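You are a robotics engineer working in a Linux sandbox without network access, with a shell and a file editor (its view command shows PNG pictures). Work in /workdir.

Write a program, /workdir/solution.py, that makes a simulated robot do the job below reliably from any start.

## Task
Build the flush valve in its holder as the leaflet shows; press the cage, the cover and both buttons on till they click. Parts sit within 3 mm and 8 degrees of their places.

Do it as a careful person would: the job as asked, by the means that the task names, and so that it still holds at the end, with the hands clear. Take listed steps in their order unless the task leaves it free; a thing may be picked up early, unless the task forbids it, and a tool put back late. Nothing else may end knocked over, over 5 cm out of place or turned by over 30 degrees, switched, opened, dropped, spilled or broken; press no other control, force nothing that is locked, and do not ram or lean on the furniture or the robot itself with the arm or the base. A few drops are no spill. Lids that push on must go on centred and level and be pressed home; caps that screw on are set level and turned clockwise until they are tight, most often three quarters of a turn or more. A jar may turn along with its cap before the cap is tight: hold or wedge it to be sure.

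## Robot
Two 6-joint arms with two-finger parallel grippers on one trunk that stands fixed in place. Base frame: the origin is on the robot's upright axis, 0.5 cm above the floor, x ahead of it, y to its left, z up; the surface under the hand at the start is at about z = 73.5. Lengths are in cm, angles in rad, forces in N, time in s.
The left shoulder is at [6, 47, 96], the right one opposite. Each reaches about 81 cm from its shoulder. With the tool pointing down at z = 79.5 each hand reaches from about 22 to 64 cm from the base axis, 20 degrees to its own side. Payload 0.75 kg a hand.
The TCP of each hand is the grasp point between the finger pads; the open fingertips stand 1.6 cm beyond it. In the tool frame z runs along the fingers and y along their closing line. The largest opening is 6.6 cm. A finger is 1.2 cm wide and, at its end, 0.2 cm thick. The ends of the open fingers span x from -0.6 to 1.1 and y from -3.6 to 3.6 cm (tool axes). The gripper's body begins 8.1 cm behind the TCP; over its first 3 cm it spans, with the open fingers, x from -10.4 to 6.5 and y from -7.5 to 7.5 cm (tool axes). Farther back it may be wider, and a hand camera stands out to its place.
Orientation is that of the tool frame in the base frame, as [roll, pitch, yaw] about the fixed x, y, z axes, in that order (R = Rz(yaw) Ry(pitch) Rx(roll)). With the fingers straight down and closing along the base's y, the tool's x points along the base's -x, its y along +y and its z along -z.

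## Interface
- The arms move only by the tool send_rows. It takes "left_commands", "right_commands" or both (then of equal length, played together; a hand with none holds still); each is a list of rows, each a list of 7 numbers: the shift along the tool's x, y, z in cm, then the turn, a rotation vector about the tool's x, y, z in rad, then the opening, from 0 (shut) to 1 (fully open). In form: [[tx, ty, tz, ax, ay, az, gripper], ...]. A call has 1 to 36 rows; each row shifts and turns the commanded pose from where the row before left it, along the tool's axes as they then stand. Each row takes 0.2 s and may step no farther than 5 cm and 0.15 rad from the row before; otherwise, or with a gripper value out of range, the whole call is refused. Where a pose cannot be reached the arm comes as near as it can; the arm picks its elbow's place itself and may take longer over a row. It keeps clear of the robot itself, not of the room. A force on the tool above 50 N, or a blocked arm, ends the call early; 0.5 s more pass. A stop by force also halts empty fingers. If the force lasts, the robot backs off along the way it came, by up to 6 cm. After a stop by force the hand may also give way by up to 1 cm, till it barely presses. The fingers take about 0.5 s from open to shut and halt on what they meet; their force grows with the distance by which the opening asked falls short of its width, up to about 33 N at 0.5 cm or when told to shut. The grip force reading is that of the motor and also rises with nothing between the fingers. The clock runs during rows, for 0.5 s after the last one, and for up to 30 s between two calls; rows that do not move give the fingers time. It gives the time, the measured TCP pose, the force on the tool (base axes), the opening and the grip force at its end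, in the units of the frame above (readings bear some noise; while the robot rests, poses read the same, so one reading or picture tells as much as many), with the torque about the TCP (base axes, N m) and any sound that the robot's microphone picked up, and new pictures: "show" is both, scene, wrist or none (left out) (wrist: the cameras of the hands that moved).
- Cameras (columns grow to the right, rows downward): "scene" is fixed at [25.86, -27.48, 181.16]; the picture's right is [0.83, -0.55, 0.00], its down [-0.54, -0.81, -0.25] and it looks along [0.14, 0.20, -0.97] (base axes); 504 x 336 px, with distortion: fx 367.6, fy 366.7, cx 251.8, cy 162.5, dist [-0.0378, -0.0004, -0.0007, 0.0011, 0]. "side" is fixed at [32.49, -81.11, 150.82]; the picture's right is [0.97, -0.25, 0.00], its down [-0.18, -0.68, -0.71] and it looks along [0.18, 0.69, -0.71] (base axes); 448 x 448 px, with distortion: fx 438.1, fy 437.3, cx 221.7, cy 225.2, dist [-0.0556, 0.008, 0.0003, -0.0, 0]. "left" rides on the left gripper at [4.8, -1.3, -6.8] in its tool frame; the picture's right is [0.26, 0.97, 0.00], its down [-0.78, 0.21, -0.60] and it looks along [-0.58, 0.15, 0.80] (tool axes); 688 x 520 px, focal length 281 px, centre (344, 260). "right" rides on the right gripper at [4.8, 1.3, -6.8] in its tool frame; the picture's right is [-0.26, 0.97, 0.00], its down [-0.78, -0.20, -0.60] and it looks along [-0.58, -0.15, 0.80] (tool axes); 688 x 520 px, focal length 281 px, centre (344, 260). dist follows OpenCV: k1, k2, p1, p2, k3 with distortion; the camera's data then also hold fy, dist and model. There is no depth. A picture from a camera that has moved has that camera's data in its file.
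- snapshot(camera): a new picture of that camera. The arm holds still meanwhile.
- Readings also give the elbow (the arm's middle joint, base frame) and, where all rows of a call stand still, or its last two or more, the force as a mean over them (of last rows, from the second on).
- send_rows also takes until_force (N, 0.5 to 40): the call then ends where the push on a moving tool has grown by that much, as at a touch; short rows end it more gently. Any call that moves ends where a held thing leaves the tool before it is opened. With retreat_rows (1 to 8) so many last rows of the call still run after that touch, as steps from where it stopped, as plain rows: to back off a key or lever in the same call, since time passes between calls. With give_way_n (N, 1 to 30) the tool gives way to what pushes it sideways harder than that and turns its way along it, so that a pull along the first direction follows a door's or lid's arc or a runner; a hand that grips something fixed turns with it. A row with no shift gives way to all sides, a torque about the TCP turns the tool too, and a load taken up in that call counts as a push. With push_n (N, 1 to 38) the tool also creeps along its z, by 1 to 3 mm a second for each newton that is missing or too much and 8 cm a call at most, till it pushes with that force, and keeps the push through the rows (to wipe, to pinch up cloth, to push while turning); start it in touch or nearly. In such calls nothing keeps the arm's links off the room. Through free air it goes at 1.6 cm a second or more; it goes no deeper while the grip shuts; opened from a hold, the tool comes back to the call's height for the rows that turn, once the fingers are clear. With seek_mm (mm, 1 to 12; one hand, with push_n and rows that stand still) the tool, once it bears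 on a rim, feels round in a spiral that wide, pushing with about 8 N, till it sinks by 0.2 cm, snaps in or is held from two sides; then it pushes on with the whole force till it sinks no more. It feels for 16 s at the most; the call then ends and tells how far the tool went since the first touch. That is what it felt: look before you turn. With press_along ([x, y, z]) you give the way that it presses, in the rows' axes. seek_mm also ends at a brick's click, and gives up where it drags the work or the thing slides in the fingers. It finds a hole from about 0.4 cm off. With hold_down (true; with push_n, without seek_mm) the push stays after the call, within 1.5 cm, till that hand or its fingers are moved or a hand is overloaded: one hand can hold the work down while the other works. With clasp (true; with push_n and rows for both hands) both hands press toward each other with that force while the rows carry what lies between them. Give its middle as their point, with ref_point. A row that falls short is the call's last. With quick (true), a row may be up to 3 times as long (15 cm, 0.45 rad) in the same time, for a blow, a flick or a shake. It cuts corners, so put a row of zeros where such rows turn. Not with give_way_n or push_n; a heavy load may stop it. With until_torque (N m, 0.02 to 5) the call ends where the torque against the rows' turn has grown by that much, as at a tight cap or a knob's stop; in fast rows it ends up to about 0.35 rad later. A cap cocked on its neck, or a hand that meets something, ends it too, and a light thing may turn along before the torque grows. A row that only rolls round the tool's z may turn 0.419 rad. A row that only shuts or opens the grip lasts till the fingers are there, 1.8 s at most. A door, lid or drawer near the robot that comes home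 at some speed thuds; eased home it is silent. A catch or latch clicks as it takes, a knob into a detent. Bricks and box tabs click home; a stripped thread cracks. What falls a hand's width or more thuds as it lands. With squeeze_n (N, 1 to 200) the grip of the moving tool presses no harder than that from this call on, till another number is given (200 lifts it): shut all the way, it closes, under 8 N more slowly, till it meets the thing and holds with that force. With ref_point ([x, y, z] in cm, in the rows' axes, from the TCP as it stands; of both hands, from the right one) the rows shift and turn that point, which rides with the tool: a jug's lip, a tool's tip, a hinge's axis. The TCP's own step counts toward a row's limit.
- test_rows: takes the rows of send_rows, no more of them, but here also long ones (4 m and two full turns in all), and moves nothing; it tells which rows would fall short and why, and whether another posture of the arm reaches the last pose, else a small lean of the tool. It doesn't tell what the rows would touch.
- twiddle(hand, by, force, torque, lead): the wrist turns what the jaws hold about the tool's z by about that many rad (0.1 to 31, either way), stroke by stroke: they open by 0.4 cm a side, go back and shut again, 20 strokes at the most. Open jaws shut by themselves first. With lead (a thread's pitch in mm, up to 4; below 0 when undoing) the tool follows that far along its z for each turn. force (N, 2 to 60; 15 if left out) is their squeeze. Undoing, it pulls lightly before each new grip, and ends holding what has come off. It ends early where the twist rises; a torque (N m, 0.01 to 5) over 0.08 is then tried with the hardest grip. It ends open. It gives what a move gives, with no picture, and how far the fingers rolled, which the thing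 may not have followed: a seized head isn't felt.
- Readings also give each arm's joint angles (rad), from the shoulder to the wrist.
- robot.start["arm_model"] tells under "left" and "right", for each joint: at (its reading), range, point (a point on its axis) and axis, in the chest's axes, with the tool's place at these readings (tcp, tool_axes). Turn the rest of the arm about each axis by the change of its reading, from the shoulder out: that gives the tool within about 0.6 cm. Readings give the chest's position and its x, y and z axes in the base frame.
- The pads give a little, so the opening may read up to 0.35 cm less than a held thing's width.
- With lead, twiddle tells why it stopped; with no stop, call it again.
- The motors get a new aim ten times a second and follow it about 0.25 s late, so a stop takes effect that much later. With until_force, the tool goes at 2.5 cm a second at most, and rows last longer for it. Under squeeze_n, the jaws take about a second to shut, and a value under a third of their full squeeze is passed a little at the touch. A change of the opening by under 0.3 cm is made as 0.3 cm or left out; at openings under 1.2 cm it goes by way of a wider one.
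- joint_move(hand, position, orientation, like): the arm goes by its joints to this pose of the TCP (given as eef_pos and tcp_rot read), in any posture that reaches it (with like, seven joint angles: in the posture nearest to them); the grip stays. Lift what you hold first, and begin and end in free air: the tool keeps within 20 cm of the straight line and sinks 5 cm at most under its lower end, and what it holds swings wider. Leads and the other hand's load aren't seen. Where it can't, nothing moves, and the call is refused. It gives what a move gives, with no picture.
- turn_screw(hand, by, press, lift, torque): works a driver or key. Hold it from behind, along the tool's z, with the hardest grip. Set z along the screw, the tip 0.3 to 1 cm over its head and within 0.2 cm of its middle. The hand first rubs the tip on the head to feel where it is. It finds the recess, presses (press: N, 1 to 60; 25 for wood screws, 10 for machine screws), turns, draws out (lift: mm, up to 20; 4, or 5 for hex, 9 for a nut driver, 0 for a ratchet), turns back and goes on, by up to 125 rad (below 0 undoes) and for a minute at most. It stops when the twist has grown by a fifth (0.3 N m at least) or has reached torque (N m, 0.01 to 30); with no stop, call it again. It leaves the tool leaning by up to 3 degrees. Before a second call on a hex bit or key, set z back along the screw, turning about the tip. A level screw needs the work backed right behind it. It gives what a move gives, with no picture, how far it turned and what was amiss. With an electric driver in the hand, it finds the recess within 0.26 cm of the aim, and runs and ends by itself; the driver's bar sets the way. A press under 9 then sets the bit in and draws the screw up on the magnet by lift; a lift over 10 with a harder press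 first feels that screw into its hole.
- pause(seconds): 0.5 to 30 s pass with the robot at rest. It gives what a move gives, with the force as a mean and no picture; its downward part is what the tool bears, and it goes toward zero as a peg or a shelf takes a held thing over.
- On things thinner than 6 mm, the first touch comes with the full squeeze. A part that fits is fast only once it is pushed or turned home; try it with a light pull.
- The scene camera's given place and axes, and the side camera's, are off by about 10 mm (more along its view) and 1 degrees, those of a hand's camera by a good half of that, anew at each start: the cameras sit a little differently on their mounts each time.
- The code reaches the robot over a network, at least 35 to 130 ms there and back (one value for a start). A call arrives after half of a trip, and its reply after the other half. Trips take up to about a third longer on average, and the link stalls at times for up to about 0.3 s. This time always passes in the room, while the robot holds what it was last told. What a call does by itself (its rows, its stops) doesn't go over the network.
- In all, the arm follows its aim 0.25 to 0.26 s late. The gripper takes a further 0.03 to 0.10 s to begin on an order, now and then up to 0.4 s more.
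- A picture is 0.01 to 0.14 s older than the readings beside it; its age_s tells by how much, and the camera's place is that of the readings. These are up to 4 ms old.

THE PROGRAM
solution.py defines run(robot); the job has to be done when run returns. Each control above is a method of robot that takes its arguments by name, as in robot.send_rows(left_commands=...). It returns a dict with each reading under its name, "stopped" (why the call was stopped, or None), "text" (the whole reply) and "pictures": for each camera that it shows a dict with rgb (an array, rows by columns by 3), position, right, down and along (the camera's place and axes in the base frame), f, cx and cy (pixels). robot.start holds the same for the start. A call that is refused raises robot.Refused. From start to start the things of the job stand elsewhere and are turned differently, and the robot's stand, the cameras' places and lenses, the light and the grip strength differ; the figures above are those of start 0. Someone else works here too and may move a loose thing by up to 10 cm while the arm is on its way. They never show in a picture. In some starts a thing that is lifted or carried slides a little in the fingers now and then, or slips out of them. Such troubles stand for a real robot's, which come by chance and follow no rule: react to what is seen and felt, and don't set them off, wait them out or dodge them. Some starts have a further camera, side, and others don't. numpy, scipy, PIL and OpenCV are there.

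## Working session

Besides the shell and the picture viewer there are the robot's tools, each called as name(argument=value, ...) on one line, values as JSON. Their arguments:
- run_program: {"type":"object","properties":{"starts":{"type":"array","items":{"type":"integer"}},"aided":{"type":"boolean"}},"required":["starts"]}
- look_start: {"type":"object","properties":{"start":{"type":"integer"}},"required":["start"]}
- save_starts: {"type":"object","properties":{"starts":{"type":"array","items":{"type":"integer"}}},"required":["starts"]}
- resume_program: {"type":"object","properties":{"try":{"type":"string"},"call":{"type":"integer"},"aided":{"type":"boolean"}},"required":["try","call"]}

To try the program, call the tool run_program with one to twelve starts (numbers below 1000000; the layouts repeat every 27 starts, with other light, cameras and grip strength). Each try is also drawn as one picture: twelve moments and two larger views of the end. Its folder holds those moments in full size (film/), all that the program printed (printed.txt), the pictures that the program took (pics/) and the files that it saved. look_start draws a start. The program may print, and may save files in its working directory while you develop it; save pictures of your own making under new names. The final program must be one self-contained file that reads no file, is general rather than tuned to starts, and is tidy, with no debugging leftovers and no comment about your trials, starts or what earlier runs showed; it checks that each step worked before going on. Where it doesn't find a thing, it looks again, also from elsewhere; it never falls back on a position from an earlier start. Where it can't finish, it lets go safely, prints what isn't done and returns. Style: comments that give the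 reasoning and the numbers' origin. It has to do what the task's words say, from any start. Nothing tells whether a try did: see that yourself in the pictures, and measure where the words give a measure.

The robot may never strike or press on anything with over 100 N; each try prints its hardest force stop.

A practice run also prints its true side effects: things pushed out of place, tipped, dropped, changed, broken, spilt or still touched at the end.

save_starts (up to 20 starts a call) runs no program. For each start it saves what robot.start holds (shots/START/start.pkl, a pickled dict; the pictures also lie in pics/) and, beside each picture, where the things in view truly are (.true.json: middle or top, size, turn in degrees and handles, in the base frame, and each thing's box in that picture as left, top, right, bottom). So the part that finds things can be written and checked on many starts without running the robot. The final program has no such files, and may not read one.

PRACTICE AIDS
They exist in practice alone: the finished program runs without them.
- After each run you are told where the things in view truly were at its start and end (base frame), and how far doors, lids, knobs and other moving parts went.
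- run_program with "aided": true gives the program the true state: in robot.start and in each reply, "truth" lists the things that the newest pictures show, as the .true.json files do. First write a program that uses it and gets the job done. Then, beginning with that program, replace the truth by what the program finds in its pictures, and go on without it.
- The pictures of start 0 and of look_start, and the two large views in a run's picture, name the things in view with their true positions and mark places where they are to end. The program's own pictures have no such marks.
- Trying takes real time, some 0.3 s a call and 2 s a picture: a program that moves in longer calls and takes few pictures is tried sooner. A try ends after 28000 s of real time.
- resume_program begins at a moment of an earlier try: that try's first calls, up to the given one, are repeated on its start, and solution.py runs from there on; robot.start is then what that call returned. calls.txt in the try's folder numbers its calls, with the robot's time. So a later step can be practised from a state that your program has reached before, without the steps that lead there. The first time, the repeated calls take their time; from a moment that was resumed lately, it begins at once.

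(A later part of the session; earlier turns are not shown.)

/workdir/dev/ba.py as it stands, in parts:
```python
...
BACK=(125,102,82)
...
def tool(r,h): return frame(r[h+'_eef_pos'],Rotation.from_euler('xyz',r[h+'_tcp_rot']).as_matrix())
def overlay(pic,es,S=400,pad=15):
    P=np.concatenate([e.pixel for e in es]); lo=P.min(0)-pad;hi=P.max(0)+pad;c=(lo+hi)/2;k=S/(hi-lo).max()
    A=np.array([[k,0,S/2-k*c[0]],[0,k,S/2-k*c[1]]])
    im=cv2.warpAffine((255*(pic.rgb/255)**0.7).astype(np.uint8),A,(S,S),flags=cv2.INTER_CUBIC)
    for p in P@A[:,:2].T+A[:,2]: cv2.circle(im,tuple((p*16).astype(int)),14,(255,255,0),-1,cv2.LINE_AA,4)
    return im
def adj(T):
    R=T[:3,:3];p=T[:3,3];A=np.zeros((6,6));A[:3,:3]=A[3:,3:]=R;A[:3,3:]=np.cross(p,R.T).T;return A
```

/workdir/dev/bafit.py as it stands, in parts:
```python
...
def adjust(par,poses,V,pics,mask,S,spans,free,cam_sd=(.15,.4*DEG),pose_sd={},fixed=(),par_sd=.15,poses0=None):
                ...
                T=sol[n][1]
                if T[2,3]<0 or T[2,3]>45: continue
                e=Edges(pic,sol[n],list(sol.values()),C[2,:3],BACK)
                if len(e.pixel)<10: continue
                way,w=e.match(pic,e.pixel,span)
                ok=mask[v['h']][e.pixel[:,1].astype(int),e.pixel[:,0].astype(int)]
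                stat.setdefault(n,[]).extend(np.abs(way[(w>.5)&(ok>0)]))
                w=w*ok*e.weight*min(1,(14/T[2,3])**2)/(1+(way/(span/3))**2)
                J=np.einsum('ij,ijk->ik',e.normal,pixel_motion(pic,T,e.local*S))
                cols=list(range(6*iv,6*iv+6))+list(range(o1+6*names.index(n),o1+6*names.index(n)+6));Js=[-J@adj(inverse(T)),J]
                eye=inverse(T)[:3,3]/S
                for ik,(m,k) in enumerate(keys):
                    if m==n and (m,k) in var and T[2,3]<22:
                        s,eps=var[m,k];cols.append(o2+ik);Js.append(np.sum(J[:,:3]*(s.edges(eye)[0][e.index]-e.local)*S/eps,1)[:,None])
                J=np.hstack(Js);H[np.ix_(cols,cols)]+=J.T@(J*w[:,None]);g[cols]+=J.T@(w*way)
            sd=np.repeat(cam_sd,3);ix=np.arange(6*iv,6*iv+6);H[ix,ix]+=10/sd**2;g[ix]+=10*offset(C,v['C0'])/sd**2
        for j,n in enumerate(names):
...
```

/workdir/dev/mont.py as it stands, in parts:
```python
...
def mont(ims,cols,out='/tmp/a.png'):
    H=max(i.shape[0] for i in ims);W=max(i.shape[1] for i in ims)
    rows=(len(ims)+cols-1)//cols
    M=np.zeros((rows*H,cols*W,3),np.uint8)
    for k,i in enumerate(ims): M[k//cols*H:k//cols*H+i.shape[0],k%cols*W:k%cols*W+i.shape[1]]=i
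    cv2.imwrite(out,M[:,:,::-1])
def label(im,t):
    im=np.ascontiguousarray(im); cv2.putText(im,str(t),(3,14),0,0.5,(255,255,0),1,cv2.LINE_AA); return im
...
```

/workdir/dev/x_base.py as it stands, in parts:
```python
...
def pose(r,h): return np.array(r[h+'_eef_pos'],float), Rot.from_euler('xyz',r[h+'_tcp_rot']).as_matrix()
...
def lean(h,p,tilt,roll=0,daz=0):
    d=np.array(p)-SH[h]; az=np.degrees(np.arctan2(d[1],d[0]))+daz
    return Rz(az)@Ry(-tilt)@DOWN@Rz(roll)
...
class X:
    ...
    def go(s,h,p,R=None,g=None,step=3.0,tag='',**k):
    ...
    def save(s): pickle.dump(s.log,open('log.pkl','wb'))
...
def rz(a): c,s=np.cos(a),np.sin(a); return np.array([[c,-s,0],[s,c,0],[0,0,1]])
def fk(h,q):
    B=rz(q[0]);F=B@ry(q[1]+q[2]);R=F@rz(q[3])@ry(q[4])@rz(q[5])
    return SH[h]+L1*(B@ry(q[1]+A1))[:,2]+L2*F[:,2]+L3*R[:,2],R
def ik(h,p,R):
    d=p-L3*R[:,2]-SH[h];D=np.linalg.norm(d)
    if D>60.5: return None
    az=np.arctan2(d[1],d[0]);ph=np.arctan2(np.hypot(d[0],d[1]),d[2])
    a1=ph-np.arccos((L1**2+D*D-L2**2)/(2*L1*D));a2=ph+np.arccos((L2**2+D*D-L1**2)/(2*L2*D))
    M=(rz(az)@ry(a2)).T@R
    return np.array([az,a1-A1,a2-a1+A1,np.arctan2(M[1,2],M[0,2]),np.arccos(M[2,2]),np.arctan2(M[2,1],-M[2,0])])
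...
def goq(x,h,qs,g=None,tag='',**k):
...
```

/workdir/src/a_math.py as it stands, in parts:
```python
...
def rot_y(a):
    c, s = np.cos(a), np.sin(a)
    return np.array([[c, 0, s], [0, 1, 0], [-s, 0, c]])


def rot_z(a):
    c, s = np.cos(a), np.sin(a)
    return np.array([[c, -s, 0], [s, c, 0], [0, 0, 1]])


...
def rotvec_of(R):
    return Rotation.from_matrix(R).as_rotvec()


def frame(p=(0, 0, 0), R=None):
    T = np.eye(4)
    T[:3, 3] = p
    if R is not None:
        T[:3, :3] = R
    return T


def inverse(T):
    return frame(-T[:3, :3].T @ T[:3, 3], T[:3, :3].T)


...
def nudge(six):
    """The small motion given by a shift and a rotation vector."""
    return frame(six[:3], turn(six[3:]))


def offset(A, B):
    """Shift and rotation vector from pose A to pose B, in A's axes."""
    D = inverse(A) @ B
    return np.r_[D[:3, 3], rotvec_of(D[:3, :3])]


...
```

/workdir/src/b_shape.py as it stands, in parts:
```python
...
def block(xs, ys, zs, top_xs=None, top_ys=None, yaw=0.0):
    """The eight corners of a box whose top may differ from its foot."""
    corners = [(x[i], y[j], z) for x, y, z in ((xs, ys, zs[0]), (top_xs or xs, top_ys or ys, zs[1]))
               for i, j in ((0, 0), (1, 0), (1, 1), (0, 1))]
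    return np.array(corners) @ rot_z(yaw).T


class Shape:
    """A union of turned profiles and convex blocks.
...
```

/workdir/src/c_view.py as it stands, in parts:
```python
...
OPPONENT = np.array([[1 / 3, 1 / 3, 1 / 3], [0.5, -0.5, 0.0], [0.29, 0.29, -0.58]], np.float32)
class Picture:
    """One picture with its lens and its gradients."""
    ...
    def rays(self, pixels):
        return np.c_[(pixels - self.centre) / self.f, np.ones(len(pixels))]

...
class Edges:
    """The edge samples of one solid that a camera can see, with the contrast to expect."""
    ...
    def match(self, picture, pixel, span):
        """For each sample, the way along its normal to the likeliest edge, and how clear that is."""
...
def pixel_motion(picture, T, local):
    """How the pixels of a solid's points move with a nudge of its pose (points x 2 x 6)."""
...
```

View /tmp/a.png

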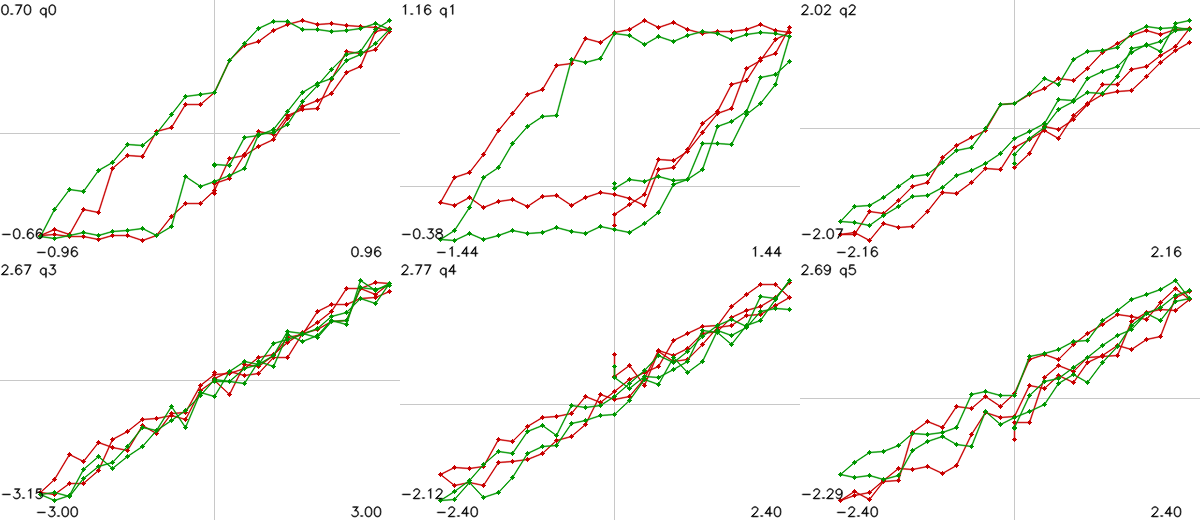

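```bash
cd /workdir; python3 - <<'EOF'
import sys; sys.path.insert(0,'dev')
from mont import *
from x_base import *
np.set_printoptions(precision=2,suppress=True,linewidth=190)
o=pickle.load(open(f'runs/005_start10/out.pkl','rb'))
h='left'; p=np.array([47,3,92.]); q0=ik(h,p,lean(h,p,35))
for r in o[10:40]:
    j=np.array(r[5])[[0,1,3,4,5,6]]*[-1,1,1,-1,1,-1]
    e=rz(-q0[0])@(fk(h,q0+r[2])[0]-fk(h,q0+r[1])[0])
    print(np.degrees(r[2]-r[1]),np.degrees(j-q0-r[2]),e,rz(-q0[0])@r[3])
EOF
```

```text
[-0.31 -0.42 -0.34 -0.44  0.16  0.16] [-0.01  0.07 -0.04  0.04  0.09 -0.04] [ 0.17 -0.4   0.63] [ 2.21 -0.42  0.9 ]
[-0.21 -0.26 -0.46 -0.65  0.18  0.15] [-0.01  0.07 -0.1   0.12  0.15 -0.06] [ 0.21 -0.35  0.54] [-0.57 -0.02  0.  ]
[-0.31 -0.32 -0.44 -0.07  0.01  0.02] [ 0.    0.01  0.04  0.09  0.13 -0.13] [ 0.26 -0.33  0.62] [1.97 0.21 1.3 ]
[-0.36 -0.3  -0.46 -0.15  0.01 -0.21] [-0.02 -0.02 -0.12 -0.02  0.1   0.01] [ 0.27 -0.39  0.6 ] [ 0.65 -0.33  1.8 ]
[-0.33 -0.37 -0.31 -0.43 -0.01 -0.16] [-0.02  0.05 -0.06  0.13  0.15 -0.12] [ 0.21 -0.42  0.57] [-1.33 -0.4   1.1 ]
[-0.22 -0.23 -0.14 -0.47  0.48  0.31] [-0.04  0.03 -0.04  0.12  0.15 -0.1 ] [-0.04 -0.32  0.24] [-1.25 -0.61  0.9 ]
[-0.14 -0.07 -0.05 -0.04  0.68  0.18] [-0.05 -0.01  0.05  0.07 -0.08  0.  ] [-0.17 -0.14 -0.01] [-3.04 -0.04  0.  ]
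[-0.05  0.02  0.19  0.18  0.64 -0.01] [-0.06  0.03 -0.02  0.09  0.1  -0.01] [-0.29 -0.01 -0.25] [-4.59 -0.23  0.4 ]
[ 0.05  0.12  0.29 -0.18  0.57  0.26] [-0.07  0.04 -0.16  0.07  0.14  0.03] [-0.33  0.01 -0.42] [-4.5  -0.72 -0.5 ]
[ 0.12  0.24  0.32 -0.2   0.37  0.5 ] [-0.07  0.04 -0.01  0.05  0.09 -0.01] [-0.3   0.08 -0.53] [-1.85  0.36 -0.3 ]
[ 0.22  0.35  0.33 -0.21  0.55  0.48] [ 0.03  0.05 -0.01  0.09  0.11 -0.08] [-0.36  0.18 -0.68] [-3.84  0.57 -1.  ]
[ 0.27  0.49  0.21 -0.25  0.58  0.48] [ 0.05  0.03 -0.06 -0.03  0.16 -0.1 ] [-0.33  0.23 -0.76] [-2.33 -0.01 -0.6 ]
[ 0.32  0.67  0.17 -0.3   0.62  0.44] [ 0.09 -0.02  0.1  -0.13  0.03  0.13] [-0.34  0.27 -0.92] [-1.44  0.8  -1.5 ]
[ 0.33  0.75  0.4  -0.14  0.25  0.3 ] [ 0.04  0.01  0.06 -0.1   0.09  0.19] [-0.34  0.31 -1.1 ] [-0.34 -0.37 -0.9 ]
[ 0.39  0.92  0.39 -0.16  0.3   0.6 ] [-0.05 -0.04  0.13 -0.05 -0.05 -0.03] [-0.36  0.37 -1.28] [-0.17  0.84 -2.1 ]
[ 0.37  0.97  0.45 -0.07  0.35  0.7 ] [-0.01  0.03 -0.04 -0.01  0.1   0.02] [-0.41  0.37 -1.39] [-0.65  0.47 -2.  ]
[0.25 1.08 0.46 0.17 0.28 0.12] [-0.04  0.04  0.02  0.12  0.02 -0.12] [-0.39  0.3  -1.5 ] [ 0.18  0.78 -2.6 ]
[0.26 1.12 0.62 0.12 0.24 0.02] [ 0.03  0.   -0.08 -0.04  0.1   0.18] [-0.45  0.29 -1.65] [ 0.92 -0.04 -2.4 ]
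[ 0.34  1.27  0.33 -0.33  0.59  0.46] [-0.08 -0.03 -0.01  0.03  0.06 -0.06] [-0.42  0.28 -1.68] [-0.06 -0.36 -2.5 ]
[ 0.28  1.22  0.38 -0.11  0.4   0.39] [0.   0.03 0.07 0.06 0.05 0.03] [-0.37  0.27 -1.63] [ 1.92 -0.14 -2.1 ]
[ 0.33  1.33  0.4  -0.38  0.54  0.62] [ 0.03 -0.07  0.    0.06  0.17  0.01] [-0.42  0.27 -1.78] [ 0.39  1.   -2.9 ]
[0.25 1.27 0.37 0.07 0.71 0.35] [-0.04  0.05 -0.08 -0.03  0.03  0.08] [-0.44  0.28 -1.75] [ 0.15 -0.14 -2.5 ]
[ 0.34  1.36  0.07 -0.34  0.71  0.69] [-0.05  0.08 -0.    0.12  0.11 -0.06] [-0.3   0.29 -1.64] [ 2.34 -0.27 -2.3 ]
[ 0.34  1.35  0.19 -0.01  0.58  0.64] [ 0.03 -0.02 -0.05  0.04  0.15  0.07] [-0.3   0.36 -1.69] [ 0.2   0.36 -2.  ]
[ 0.15  1.35  0.11  0.37  0.82 -0.25] [ 0.01 -0.01 -0.08  0.03  0.11  0.07] [-0.33  0.22 -1.69] [-0.93  0.32 -2.4 ]
[ 0.24  1.3   0.05  0.13  0.42 -0.08] [-0.   -0.02  0.05  0.    0.08  0.1 ] [-0.18  0.28 -1.52] [ 2.39  0.37 -2.  ]
[ 0.17  1.29  0.26  0.55  0.58 -0.27] [-0.07 -0.    0.01 -0.05  0.06  0.1 ] [-0.31  0.28 -1.7 ] [ 1.18  0.68 -2.3 ]
[0.28 1.38 0.01 0.15 0.8  0.11] [-0.11  0.03 -0.07  0.08  0.04 -0.09] [-0.25  0.32 -1.67] [-0.03  0.85 -2.8 ]
[0.33 1.33 0.18 0.03 0.84 0.11] [ 0.04  0.03 -0.06 -0.01  0.09  0.11] [-0.32  0.35 -1.75] [-0.08  0.21 -3.1 ]
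[ 0.25  1.18  0.04 -0.27  0.4   0.02] [-0.07  0.05 -0.1   0.04  0.1  -0.  ] [-0.15  0.21 -1.39] [ 0.64 -0.19 -1.6 ]
```

```bash
cd /workdir; cat > dev/stiff.py <<'EOF'
from ba import *
import x_base as xb
def jac(h,q):
    p,R=xb.fk(h,q);J=np.zeros((6,6))
    for j in range(6):
        p2,R2=xb.fk(h,q+1e-6*np.eye(6)[j]);J[:3,j]=(p2-p)/1e-6/100;J[3:,j]=rotvec_of(R2@R.T)/1e-6
    return J
def grav(q):
    def U(q):
        B=rot_z(q[0]);F=B@rot_y(q[1]+q[2]);R=F@rot_z(q[3])@rot_y(q[4])@rot_z(q[5])
        e=.3058*np.cos(q[1]+xb.A1);w=e+.3*F[2,2]
        return 9.81*(.8*.65*e+.73*(e+.18*F[2,2])+.85*(w+.105*R[2,2]-.015*R[2,0]))
    return -np.array([(U(q+1e-5*e)-U(q))/1e-5 for e in np.eye(6)])
L=pickle.load(open('runs/004_start10/log.pkl','rb'))
ims=[]
for h in('left','right'):
    A=[];B=[];G=[]
    for tag,r,cmd in L:
        if h not in r['pictures'] or tag in('finger','start'): continue
        q=xb.ik(h,*xb.pose(r,h));A.append(xb.ik(h,*cmd[h])-q);B.append(-jac(h,q).T@np.r_[r[h+'_force'],r[h+'_ft_torque']]);G.append(grav(q))
    A,B,G=map(np.array,(A,B,G))
    for j in range(6):
        X=np.c_[A[:,j],G[:,j],np.ones(len(A))];c=np.linalg.lstsq(X,B[:,j],rcond=None)[0];print(h,j,c,np.std(X@c-B[:,j]).round(2),np.std(B[:,j]).round(2))
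EOF
cd /workdir; python3 dev/stiff.py
```

```text
left 0 [36.45  0.    0.02] 0.37 0.39
left 1 [99.48  0.06 -0.42] 0.5 0.68
left 2 [14.47 -0.8   2.19] 1.0 1.05
left 3 [ 2.18  0.   -0.02] 0.11 0.12
left 4 [47.36  0.4  -0.46] 0.47 0.58
left 5 [-0.75 -0.04  0.  ] 0.03 0.03
right 0 [36.28  0.    0.06] 0.3 0.34
right 1 [29.83 -0.1   0.76] 0.69 0.76
right 2 [-0.31 -1.26  3.93] 1.05 1.11
right 3 [2.47 0.   0.01] 0.11 0.11
right 4 [38.35 -0.05 -0.44] 0.66 0.71
right 5 [0.2  0.35 0.  ] 0.04 0.04
```

```bash
cd /workdir; cat dev/x_base.py - > solution.py <<'EOF'
def run(robot):
    x=X(robot); out=[]
    p=[32,-52,102]; x.go('right',p,lean('right',p,-10))
    h='left'; p=np.array([60,25,76.3]); R=lean(h,p,25)
    def rec(tag,q,n=3,**k):
        r=goq(x,h,[q]*n,**k); out.append((tag,q,ik(h,*pose(r,h)),r[h+'_force']+r[h+'_ft_torque'],r['time_s'])); return r
    rec('in',ik(h,p+[0,0,18],R),g=0);rec('in',ik(h,p,R),show='wrist')
    for d in (0.5,1,1.5,2,3,4,5):
        r=rec('down',ik(h,p-[0,0,d],R),show='wrist')
        if r['stopped'] or r[h+'_force'][2]>24: break
    q0=ik(h,*x.cmd[h])
    for j,a in enumerate((2,1,1,2,2,4)):
        for s in (1,-1): rec(f'j{j}',q0+np.radians(a)*s*np.eye(6)[j])
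    rec('up',ik(h,p+[0,0,3],R))
    r=x.go(h,p-[0,0,4],R,step=0.3,until_force=6); print(r['text'][:300])
    r=x.go(h,p-[0,0,4],R)
    r=x.go(h,p+[0,0,1],R)
    pickle.dump(out,open('out.pkl','wb'));x.save()
EOF
```

```text
(no output)
```

run_program(starts=[10], aided=true)

```text
start 10: the program ran to its end; ended at 37 s after 24 calls; force stops 1, the hardest at 50 N; side effects: none; picture: runs/006_start10/film.png
truly, at the start (base frame, cm): tank gasket middle [53.1, 17.9, 74.8], turned -178.0 degrees; valve seat middle [34.2, 15.4, 80.3], turned -152.0 degrees; valve seal middle [63.0, 36.0, 74.9], turned -24.0 degrees; lift tube middle [49.6, 28.6, 78.1], turned 56.0 degrees; green float middle [36.1, 5.4, 75.3], turned 43.0 degrees; blue float middle [40.4, 26.9, 75.7], turned 168.0 degrees; overflow pipe middle [45.0, -24.7, 80.5], turned -119.0 degrees; overflow funnel middle [58.9, 0.7, 75.7], turned -168.0 degrees; valve cage middle [62.6, -12.7, 76.9], turned 158.0 degrees; top cover middle [53.3, -27.4, 75.4], turned -90.0 degrees; big button middle [47.8, -12.9, 75.0], turned -34.0 degrees; small button middle [53.9, -13.7, 75.0], turned -74.0 degrees
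truly, at the end (base frame, cm): tank gasket middle [53.1, 17.9, 74.8], turned -178.0 degrees; valve seat middle [34.2, 15.4, 80.3], turned -152.0 degrees; valve seal middle [63.0, 36.0, 74.9], turned -24.0 degrees; lift tube middle [49.6, 28.6, 78.1], turned 56.0 degrees; green float middle [36.1, 5.4, 75.3], turned 43.0 degrees; blue float middle [40.4, 26.9, 75.7], turned 168.0 degrees; overflow pipe middle [45.0, -24.7, 80.5], turned -119.0 degrees; overflow funnel middle [58.9, 0.7, 75.7], turned -168.0 degrees; valve cage middle [62.6, -12.7, 76.9], turned 158.0 degrees; top cover middle [53.3, -27.4, 75.4], turned -90.0 degrees; big button middle [47.8, -12.9, 75.0], turned -34.0 degrees; small button middle [53.9, -13.7, 75.0], turned -74.0 degrees; valve leaflet middle [81.0, 10.8, 87.5], turned -96.0 degrees
1  right cmd [ 32. -52. 102.] err [-0.24  0.24 -0.41] [ 1.43  0.1  -0.17] None [-3.1, 0.8, -1.4] 6.59 0.0 3.4 [-0.199, -0.187, 0.0, 1.936, 0.021, 1.574, -0.012] {}
stopped in row 2 (left hand): the force on the tool passed its limit at 50 N (the readings are from after the stop); the commanded pose is now the measured one
22  left cmd [60.  25.  72.3] err [ 0.7  -0.52  4.34] [-1.09 -1.52  0.26] None [-3.2, 1.7, 2.1] 0.0 0.0 34.8 [0.389, 0.817, 0.0, 1.386, 0.012, 0.473, -0.003] {'stops so far': '1, the hardest at 50 N'}
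time_s: 34.8
left_eef_pos: [60.7, 24.48, 76.64]
left_tcp_rot: [-3.133, 0.468, 2.763]
left_force: [-3.2, 1.7, 2.1]
left_ft_torque: [0.01, 0.07, 0.04]
left_finger_gap: 0.0
left_gripper_force: 0.0
left_joint angles: [0.389, 0.817, 0.0, 1.386, 0.012, 0.473, -0.003]
left_elbow: [30.01, 37.19, 112.2]
righ
23  left cmd [60.  25.  72.3] err [ 0.71 -0.52  4.34] [-1.09 -1.52  0.26] None [-3.5, 0.4, 2.2] 0.0 0.1 35.6 [0.389, 0.817, 0.0, 1.386, 0.012, 0.473, -0.003] {'stops so far': '1, the hardest at 50 N'}
24  left cmd [60.  25.  77.3] err [ 0.42 -0.39  2.96] [-0.75 -0.67  0.26] None [4.5, -1.7, -2.0] 0.0 0.1 36.5 [0.387, 0.742, 0.0, 1.386, 0.01, 0.562, -0.002] {'stops so far': '1, the hardest at 50 N'}
```

```bash
cd /workdir; sed -i '/^L=pickle/,$d' dev/stiff.py; cat > /tmp/t.py <<'EOF'
import sys; sys.path.insert(0,'dev')
from stiff import *
o=pickle.load(open('runs/006_start10/out.pkl','rb'));h='left'
for t,qc,q,w,ts in o: print(t,xb.fk(h,q)[0],(qc-q)/DEG,-jac(h,q).T@w,rot_z(-q[0])@w[:3])
EOF
python3 /tmp/t.py
```

```text
in [59.7  25.07 94.02] [-0.18  0.16 -0.65  0.82 -0.1  -0.22] [-0.17 -0.81 -2.25 -0.04 -1.42  0.04] [-7.43  0.24 -1.2 ]
in [60.3  24.74 76.75] [-0.06  0.06  0.81  1.15 -0.49 -0.54] [0.21 1.15 1.09 0.02 0.42 0.01] [ 1.9  -0.42  1.4 ]
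down [60.25 24.77 76.23] [-0.06  0.13  0.61  1.13 -0.36 -0.47] [-0.29  1.15  0.9  -0.07  0.28 -0.01] [1.2  0.49 1.7 ]
down [60.26 24.76 76.14] [-0.08  0.65  0.47  1.27 -0.62 -0.61] [-0.63  3.68  1.09 -0.04 -0.15  0.07] [-3.51  0.95  7.8 ]
down [60.28 24.76 76.12] [-0.07  1.26  0.32  1.14 -0.96 -0.49] [-0.69  6.35  0.44 -0.06 -1.13  0.04] [-11.8    1.15  15.4 ]
down [60.3  24.76 76.1 ] [-0.07  1.83  0.27  1.15 -1.49 -0.5 ] [-0.87  9.01  0.03 -0.07 -1.98  0.08] [-19.13   1.41  22.7 ]
down [60.31 24.75 76.1 ] [-0.07  3.1  -0.02  1.14 -2.41 -0.49] [-0.88 13.08 -0.86 -0.09 -3.43  0.05] [-31.37   1.51  34.2 ]
j0 [60.32 24.77 76.09] [ 1.94  3.11 -0.07  0.94 -2.31 -0.36] [ 2.39 13.17 -0.53  0.35 -3.28 -0.03] [-30.14  -3.93  34.  ]
j0 [60.31 24.72 76.1 ] [-1.99  3.09  0.02  0.83 -2.44 -0.5 ] [-2.86 12.91 -1.9  -0.41 -3.93  0.05] [-35.46   4.88  35.  ]
j1 [60.28 24.6  76.19] [ 0.11  4.2  -0.05  0.92 -2.37 -0.44] [ 0.41 -0.03  0.39  0.14  0.18  0.06] [ 1.83 -0.76 -0.5 ]
j1 [60.41 24.62 76.75] [ 0.04  2.8  -0.08  0.93 -2.59 -0.82] [-0.34 -2.11 -1.22 -0.02 -0.31  0.02] [-0.23  0.56 -3.6 ]
j2 [60.19 24.57 76.58] [ 0.07  3.82  0.55  1.56 -2.48 -1.15] [-0.02  0.05  0.77  0.03  0.4   0.03] [ 3.14 -0.01 -0.8 ]
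j2 [60.89 24.39 77.25] [ 0.1   3.84 -0.34  0.76 -2.4  -0.62] [ 0.53  0.03 -0.27  0.06 -0.21 -0.02] [-1.05 -0.86  0.5 ]
j3 [60.88 24.64 77.11] [ 0.11  3.79  0.48  1.33 -2.33 -0.77] [0.23 0.93 1.5  0.12 0.69 0.08] [ 4.09 -0.49  0.4 ]
j3 [60.67 24.13 77.11] [ 0.12  3.8   0.45  0.64 -2.3  -0.84] [-0.16  0.16  0.82 -0.09  0.49 -0.06] [ 2.89  0.32 -0.7 ]
j4 [60.08 24.67 76.7 ] [ 0.09  3.79  0.33  1.05 -2.43 -0.97] [0.01 0.04 0.42 0.03 0.27 0.02] [ 1.52 -0.02 -0.5 ]
j4 [61.15 24.21 77.29] [ 0.11  3.79  0.34  1.19 -2.72 -0.91] [0.2  0.16 0.31 0.05 0.15 0.03] [ 0.91 -0.38  0.  ]
j5 [60.68 24.43 77.01] [ 0.09  3.78  0.36  1.14 -2.42 -0.4 ] [ 0.16 -0.33  0.18  0.14  0.2   0.1 ] [ 1.36 -0.42 -1.1 ]
j5 [60.6  24.46 76.97] [ 0.11  3.8   0.31  0.96 -2.61 -1.2 ] [-0.45 -0.16 -0.03 -0.14  0.04 -0.06] [ 0.2   0.84 -0.4 ]
up [60.19 24.73 81.88] [ 0.06  2.4   0.97  0.58 -2.98  0.12] [ 0.21 -0.8   0.08  0.09  0.29  0.05] [ 2.12 -0.43 -2.  ]
```

```bash
cd /workdir
cat > dev/fing.py <<'EOF'
from bafit import *
import models
def finger(side,t0=-.25,t1=.9,th=.22,b0=-1.6,b1=1.7,o0=-1.6,o1=1.7,oy=3.0,zt=1.6):
    v=np.array([(b0,0,-4.5),(b1,0,-4.5),(o1,oy,-4.5),(o0,oy,-4.5),(t0,0,zt),(t1,0,zt),(t1,th,zt),(t0,th,zt)])
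    return Shape((25,25,25),[],[v*[1,side,1]],.12)
def knuckle(side):
    return Shape((25,25,25),[],[block((-2,2.3),(.5,4.4),(-8,-3),(-1.5,1.7),(.3,4.4))*[1,side,1],block((-1.5,1.7),(.3,4.4),(-3,-1.6),(-1,1.3),(1,3))*[1,side,1]])
L=pickle.load(open('runs/004_start10/log.pkl','rb'))
G=[]
for h,ids,m in(('left',(1,2,3,4),[.19,-.24,-1.45,.04*DEG,.77*DEG,0]),('right',(7,8,9,10),[-.56,.1,.47,-.72*DEG,-.08*DEG,.1*DEG])):
    ps=[(Picture(L[i][1]['pictures'][h]),L[i][1][h+'_finger_gap']) for i in ids]
    M=inverse(tool(L[ids[0]][1],h))@ps[0][0].given@nudge(np.array(m));u=adj(inverse(M))[:,5]
    G.append(dict(ps=ps,M0=M,M=M,P=np.diag(np.repeat([.03,.05*DEG],3))**2+np.outer(u,u)*(1*DEG)**2))
for s in range(14):
    d=pickle.load(open(f'shots/{s}/start.pkl','rb'))
    for h in('left','right'):
        p=Picture(d['pictures'][h]);M=inverse(tool(d,h))@p.given;G.append(dict(ps=[(p,6.6)],M0=M,M=M,P=np.diag([.35,.35,.8,.6*DEG,.6*DEG,.6*DEG])**2))
par={k:v.default for k,v in list(inspect.signature(finger).parameters.items())[1:]};keys=[k for k in par if k!='zt']
def edges(g,pic,gap):
    C=g['M'];sol=[(f,inverse(C)@frame((0,s*gap/2,0)),1) for s in(1,-1) for f in(finger(s,**par),knuckle(s))]
    return [(s,sol[k][1],Edges(pic,sol[k],sol,-C[2,:3],BACK)) for s,k in((1,0),(-1,2))]
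def fit(G,spans,free=True):
  for span in spans:
    N=6*len(G)+len(keys);H=np.zeros((N,N));b=np.zeros(N);res=[]
    for i,g in enumerate(G):
        ix=np.arange(6*i,6*i+6);cols=np.r_[ix,6*len(G):N]
        for pic,gap in g['ps']:
            for s,T,e in edges(g,pic,gap):
                way,w=e.match(pic,e.pixel,span);w=w*e.weight/(1+(way/(span/3))**2)*(e.either_way<.5)*(e.local[:,2]>-4.4);res+=list(np.abs(way[w>.1]))
                J=np.einsum('ij,ijk->ik',e.normal,pixel_motion(pic,T,e.local));Js=[-J@adj(inverse(T))]
                for k in keys: Js.append(np.sum(J[:,:3]*(finger(s,**dict(par,**{k:par[k]+1e-7})).points[e.index]-e.local)/1e-7,1)[:,None]*free)
                J=np.hstack(Js);H[np.ix_(cols,cols)]+=J.T@(J*w[:,None]);b[cols]+=J.T@(w*way)
        W=np.linalg.inv(g['P'])*span**2;H[np.ix_(ix,ix)]+=W;b[ix]+=W@offset(g['M'],g['M0'])
    H[np.arange(6*len(G),N),np.arange(6*len(G),N)]+=100
    d=np.linalg.solve(H,b)
    for i,g in enumerate(G): g['M']=g['M']@nudge(d[6*i:6*i+6])
    for j,k in enumerate(keys): par[k]+=d[6*len(G)+j]
  print(np.median(res),{k:round(float(v),3) for k,v in par.items()})
fit(G[:2],[30,30,20,20,12,12,8,8,4,4,3,3])
print([offset(g['M0'],g['M'])/np.repeat([1,DEG],3) for g in G[:2]])
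fit(G[2:],[60,60,40,30,20,12,8,4],False)
fit(G,[4,3,3,2,2])
D=np.array([offset(g['M0'],g['M'])/np.repeat([1,DEG],3) for g in G]);print(D[:2],D[2:].mean(0),D[2:].std(0),np.abs(D[2:]).max(0))
ims=[]
for g,k in((G[0],0),(G[0],3),(G[1],2),(G[7],0)):
    pic,gap=g['ps'][k];C=g['M'];sol=[(knuckle(s),inverse(C)@frame((0,s*gap/2,0)),1) for s in(1,-1)]
    ims.append(overlay(pic,[e for s,T,e in edges(g,pic,gap)]+[Edges(pic,s,sol,-C[2,:3],BACK,60) for s in sol],640)[130:510])
mont(ims,2)
EOF
python3 dev/fing.py
```

```text
0.3110761046409607 {'t0': -0.145, 't1': 0.836, 'th': 0.16, 'b0': -1.151, 'b1': -1.426, 'o0': -1.6, 'o1': 2.059, 'oy': 2.809, 'zt': 1.6}
[array([-0.  ,  0.02,  0.01, -0.01,  0.  , -0.01]), array([-0.01, -0.01, -0.02,  0.01,  0.07, -0.07])]
0.901758186519146 {'t0': -0.145, 't1': 0.836, 'th': 0.16, 'b0': -1.151, 'b1': -1.426, 'o0': -1.6, 'o1': 2.059, 'oy': 2.809, 'zt': 1.6}
0.3251922130584717 {'t0': -0.127, 't1': 0.869, 'th': 0.167, 'b0': -1.183, 'b1': -1.409, 'o0': -1.6, 'o1': 2.321, 'oy': 2.081, 'zt': 1.6}
[[-0.06  0.03  0.01  0.    0.31 -0.42]
 [ 0.03 -0.02 -0.02  0.02 -0.19  0.26]] [ 0.01  0.08 -0.07  0.17  0.12  0.06] [0.43 0.29 0.63 0.27 1.09 0.45] [0.86 0.69 1.38 0.85 1.53 0.86]
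```

View /tmp/a.png

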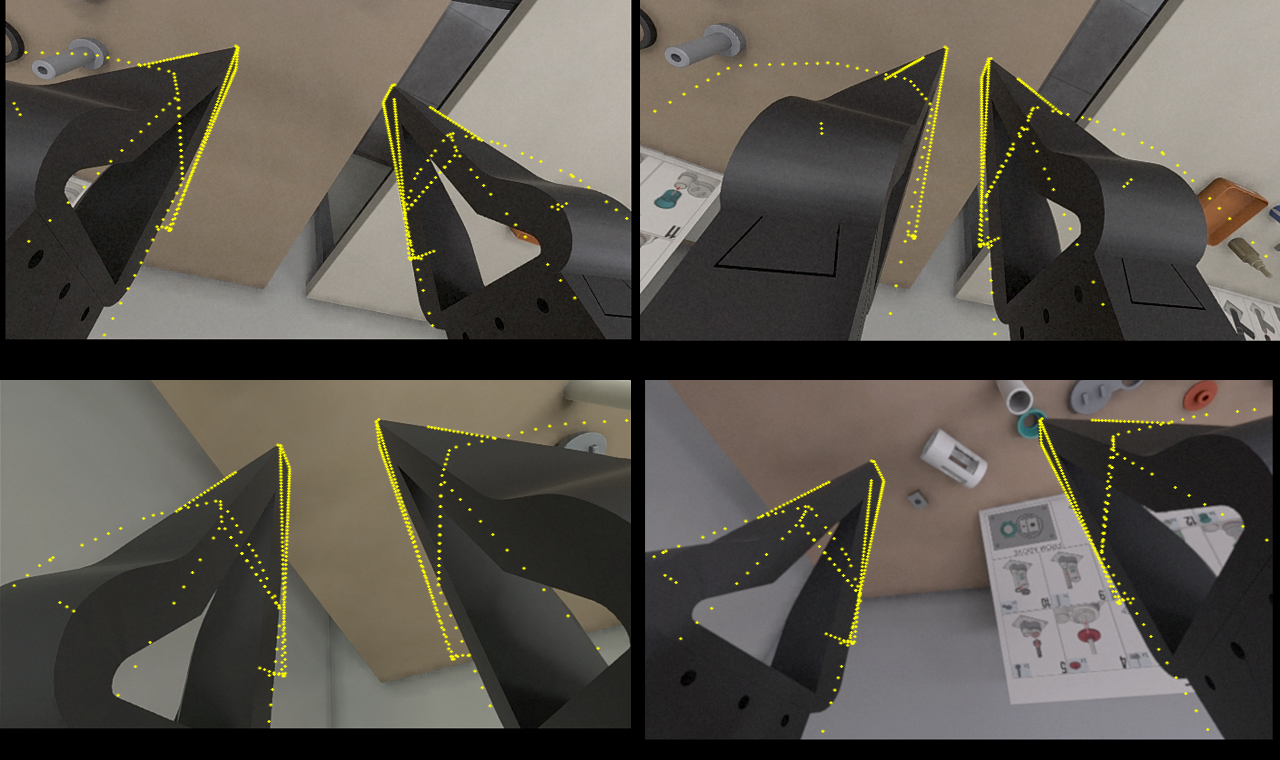

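```bash
cd /workdir; python3 - <<'EOF'
s=open('dev/fing.py').read()
i=s.index('def finger');j=s.index('L=pickle')
s=s[:i]+'''def finger(side,t0=-.13,t1=.87,th=.17,w=1.05,by=.3,ty=0.0,oy=2.0,zt=1.6):
    v=np.array([(t0-w,by,-4.5),(t1+w,by,-4.5),(t1+w,oy,-4.5),(t0-w,oy,-4.5),(t0,ty,zt),(t1,ty,zt),(t1,th,zt),(t0,th,zt)])
    return Shape((25,25,25),[],[v*[1,side,1]],.12)
def knuckle(side):
    return Shape((25,25,25),[],[block((-1.8,2.5),(.6,2.8),(-8,-4),(-1.1,1.85),(.4,2.8))*[1,side,1],block((-1.1,1.8),(.5,2.8),(-4,-2.6),(-.8,1.5),(.5,1.4))*[1,side,1]])
'''+s[j:]
s=s.replace("(e.local[:,2]>-4.4)","(e.local[:,2]>-4.4+1.6*(e.local[:,1]>1))")
open('dev/fing.py','w').write(s)
EOF
python3 dev/fing.py
```

```text
0.5791954398155212 {'t0': -0.399, 't1': 0.759, 'th': 0.307, 'w': 1.39, 'by': 0.434, 'ty': 0.041, 'oy': 2.595, 'zt': 1.6}
[array([-0.01,  0.03, -0.01, -0.01,  0.03, -0.08]), array([-0.  , -0.  , -0.03, -0.03,  0.06, -0.04])]
0.6363713443279266 {'t0': -0.399, 't1': 0.759, 'th': 0.307, 'w': 1.39, 'by': 0.434, 'ty': 0.041, 'oy': 2.595, 'zt': 1.6}
0.157878115773201 {'t0': -0.234, 't1': 0.79, 'th': 0.23, 'w': 1.533, 'by': 0.352, 'ty': 0.044, 'oy': 2.1, 'zt': 1.6}
[[-0.04  0.06 -0.01  0.    0.2  -0.3 ]
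 [ 0.02  0.01 -0.07 -0.01 -0.08  0.14]] [ 0.03  0.03 -0.14 -0.49  0.01  0.06] [0.38 0.3  0.65 0.54 0.72 0.54] [0.99 0.66 1.58 1.45 1.22 1.  ]
```

View /tmp/a.png

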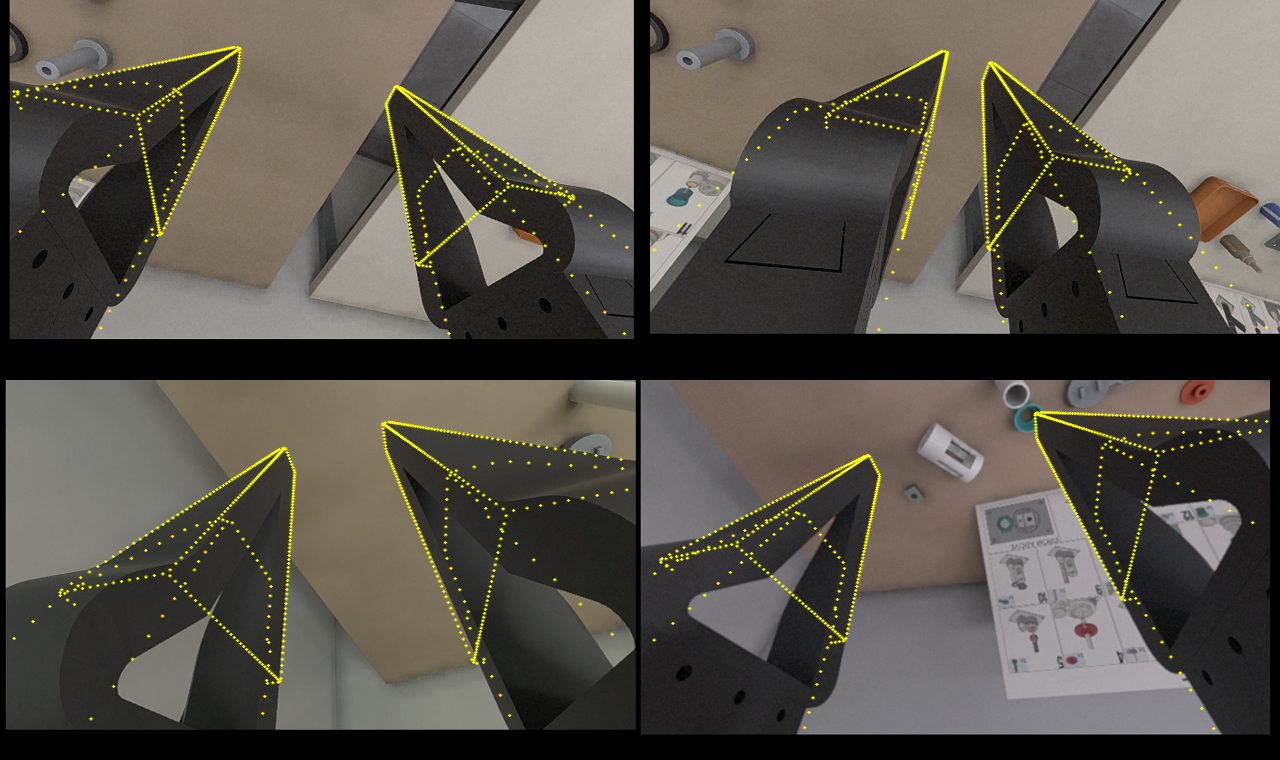

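```bash
cd /workdir; sed -i 's/w=1.05,by=.3,ty=0.0,oy=2.0,zt=1.6/w=1.5,by=.35,ty=0.04,oy=2.8,wo=.9,zt=1.6/; s/(t1+w,oy,-4.5),(t0-w,oy,-4.5)/(t1+wo,oy,-4.5),(t0-w,oy,-4.5)/; s/(t1+w,by,-4.5)/(t1+wo,by,-4.5)/' dev/fing.py; python3 dev/fing.py | tail -3
cat > /tmp/t.py <<'EOF'
import sys; sys.path.insert(0,'dev')
from ba import *
par=pickle.load(open('dev/ba3.pkl','rb'))[0]
ims=[]
for s,h in [(1,'left'),(1,'right'),(2,'right'),(3,'right'),(7,'left'),(7,'right'),(8,'left'),(8,'right'),(12,'right')]:
    d=pickle.load(open(f'shots/{s}/start.pkl','rb'));pic=Picture(d['pictures'][h])
    im=np.log(cv2.GaussianBlur(pic.rgb.astype(np.float32),(0,0),1.0)+8)@OPPONENT.T
    v,u=np.mgrid[:520,:688];r=pic.rays(np.c_[u.ravel(),v.ravel()])@pic.given[:3,:3].T;P=pic.given[:3,3]+r*((74-pic.given[2,3])/r[:,2:])
    area=((P[:,0]>18)&(P[:,0]<72)&(np.abs(P[:,1])<60)&(r[:,2]<0)).reshape(520,688)
    ok=area&(im[...,0]>np.log(55));bg=np.median(im[ok],0)
    for it in range(3):
        D=im-bg;w=(ok&(np.linalg.norm(D[...,1:],axis=2)<.05)&(np.abs(D[...,0])<.35)).astype(np.float32)
        bg=cv2.GaussianBlur(im*w[...,None],(0,0),20)/(cv2.GaussianBlur(w,(0,0),20)[...,None]+1e-6)
    D=im-bg
    o=np.dstack([np.linalg.norm(D[...,1:],axis=2)/.16,D[...,0]/.5,-D[...,0]/1.0]);o=np.clip(o,0,1)*255*area[...,None]
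    ims.append(label(cv2.resize(o.astype(np.uint8)[:380],None,fx=.75,fy=.75),f'{s}{h}'))
mont(ims,3)
EOF
python3 /tmp/t.py
```

```text
0.07757947593927383 {'t0': -0.159, 't1': 0.836, 'th': 0.166, 'w': 2.205, 'by': 0.603, 'ty': -0.005, 'oy': 2.883, 'wo': 1.19, 'zt': 1.6}
[[-0.01  0.01  0.01  0.01 -0.02  0.04]
 [ 0.01 -0.01 -0.03 -0.01  0.06 -0.09]] [ 0.03  0.03 -0.02 -0.08  0.03  0.06] [0.33 0.35 0.65 0.35 0.35 0.32] [0.92 0.74 1.47 0.78 0.79 0.57]
```

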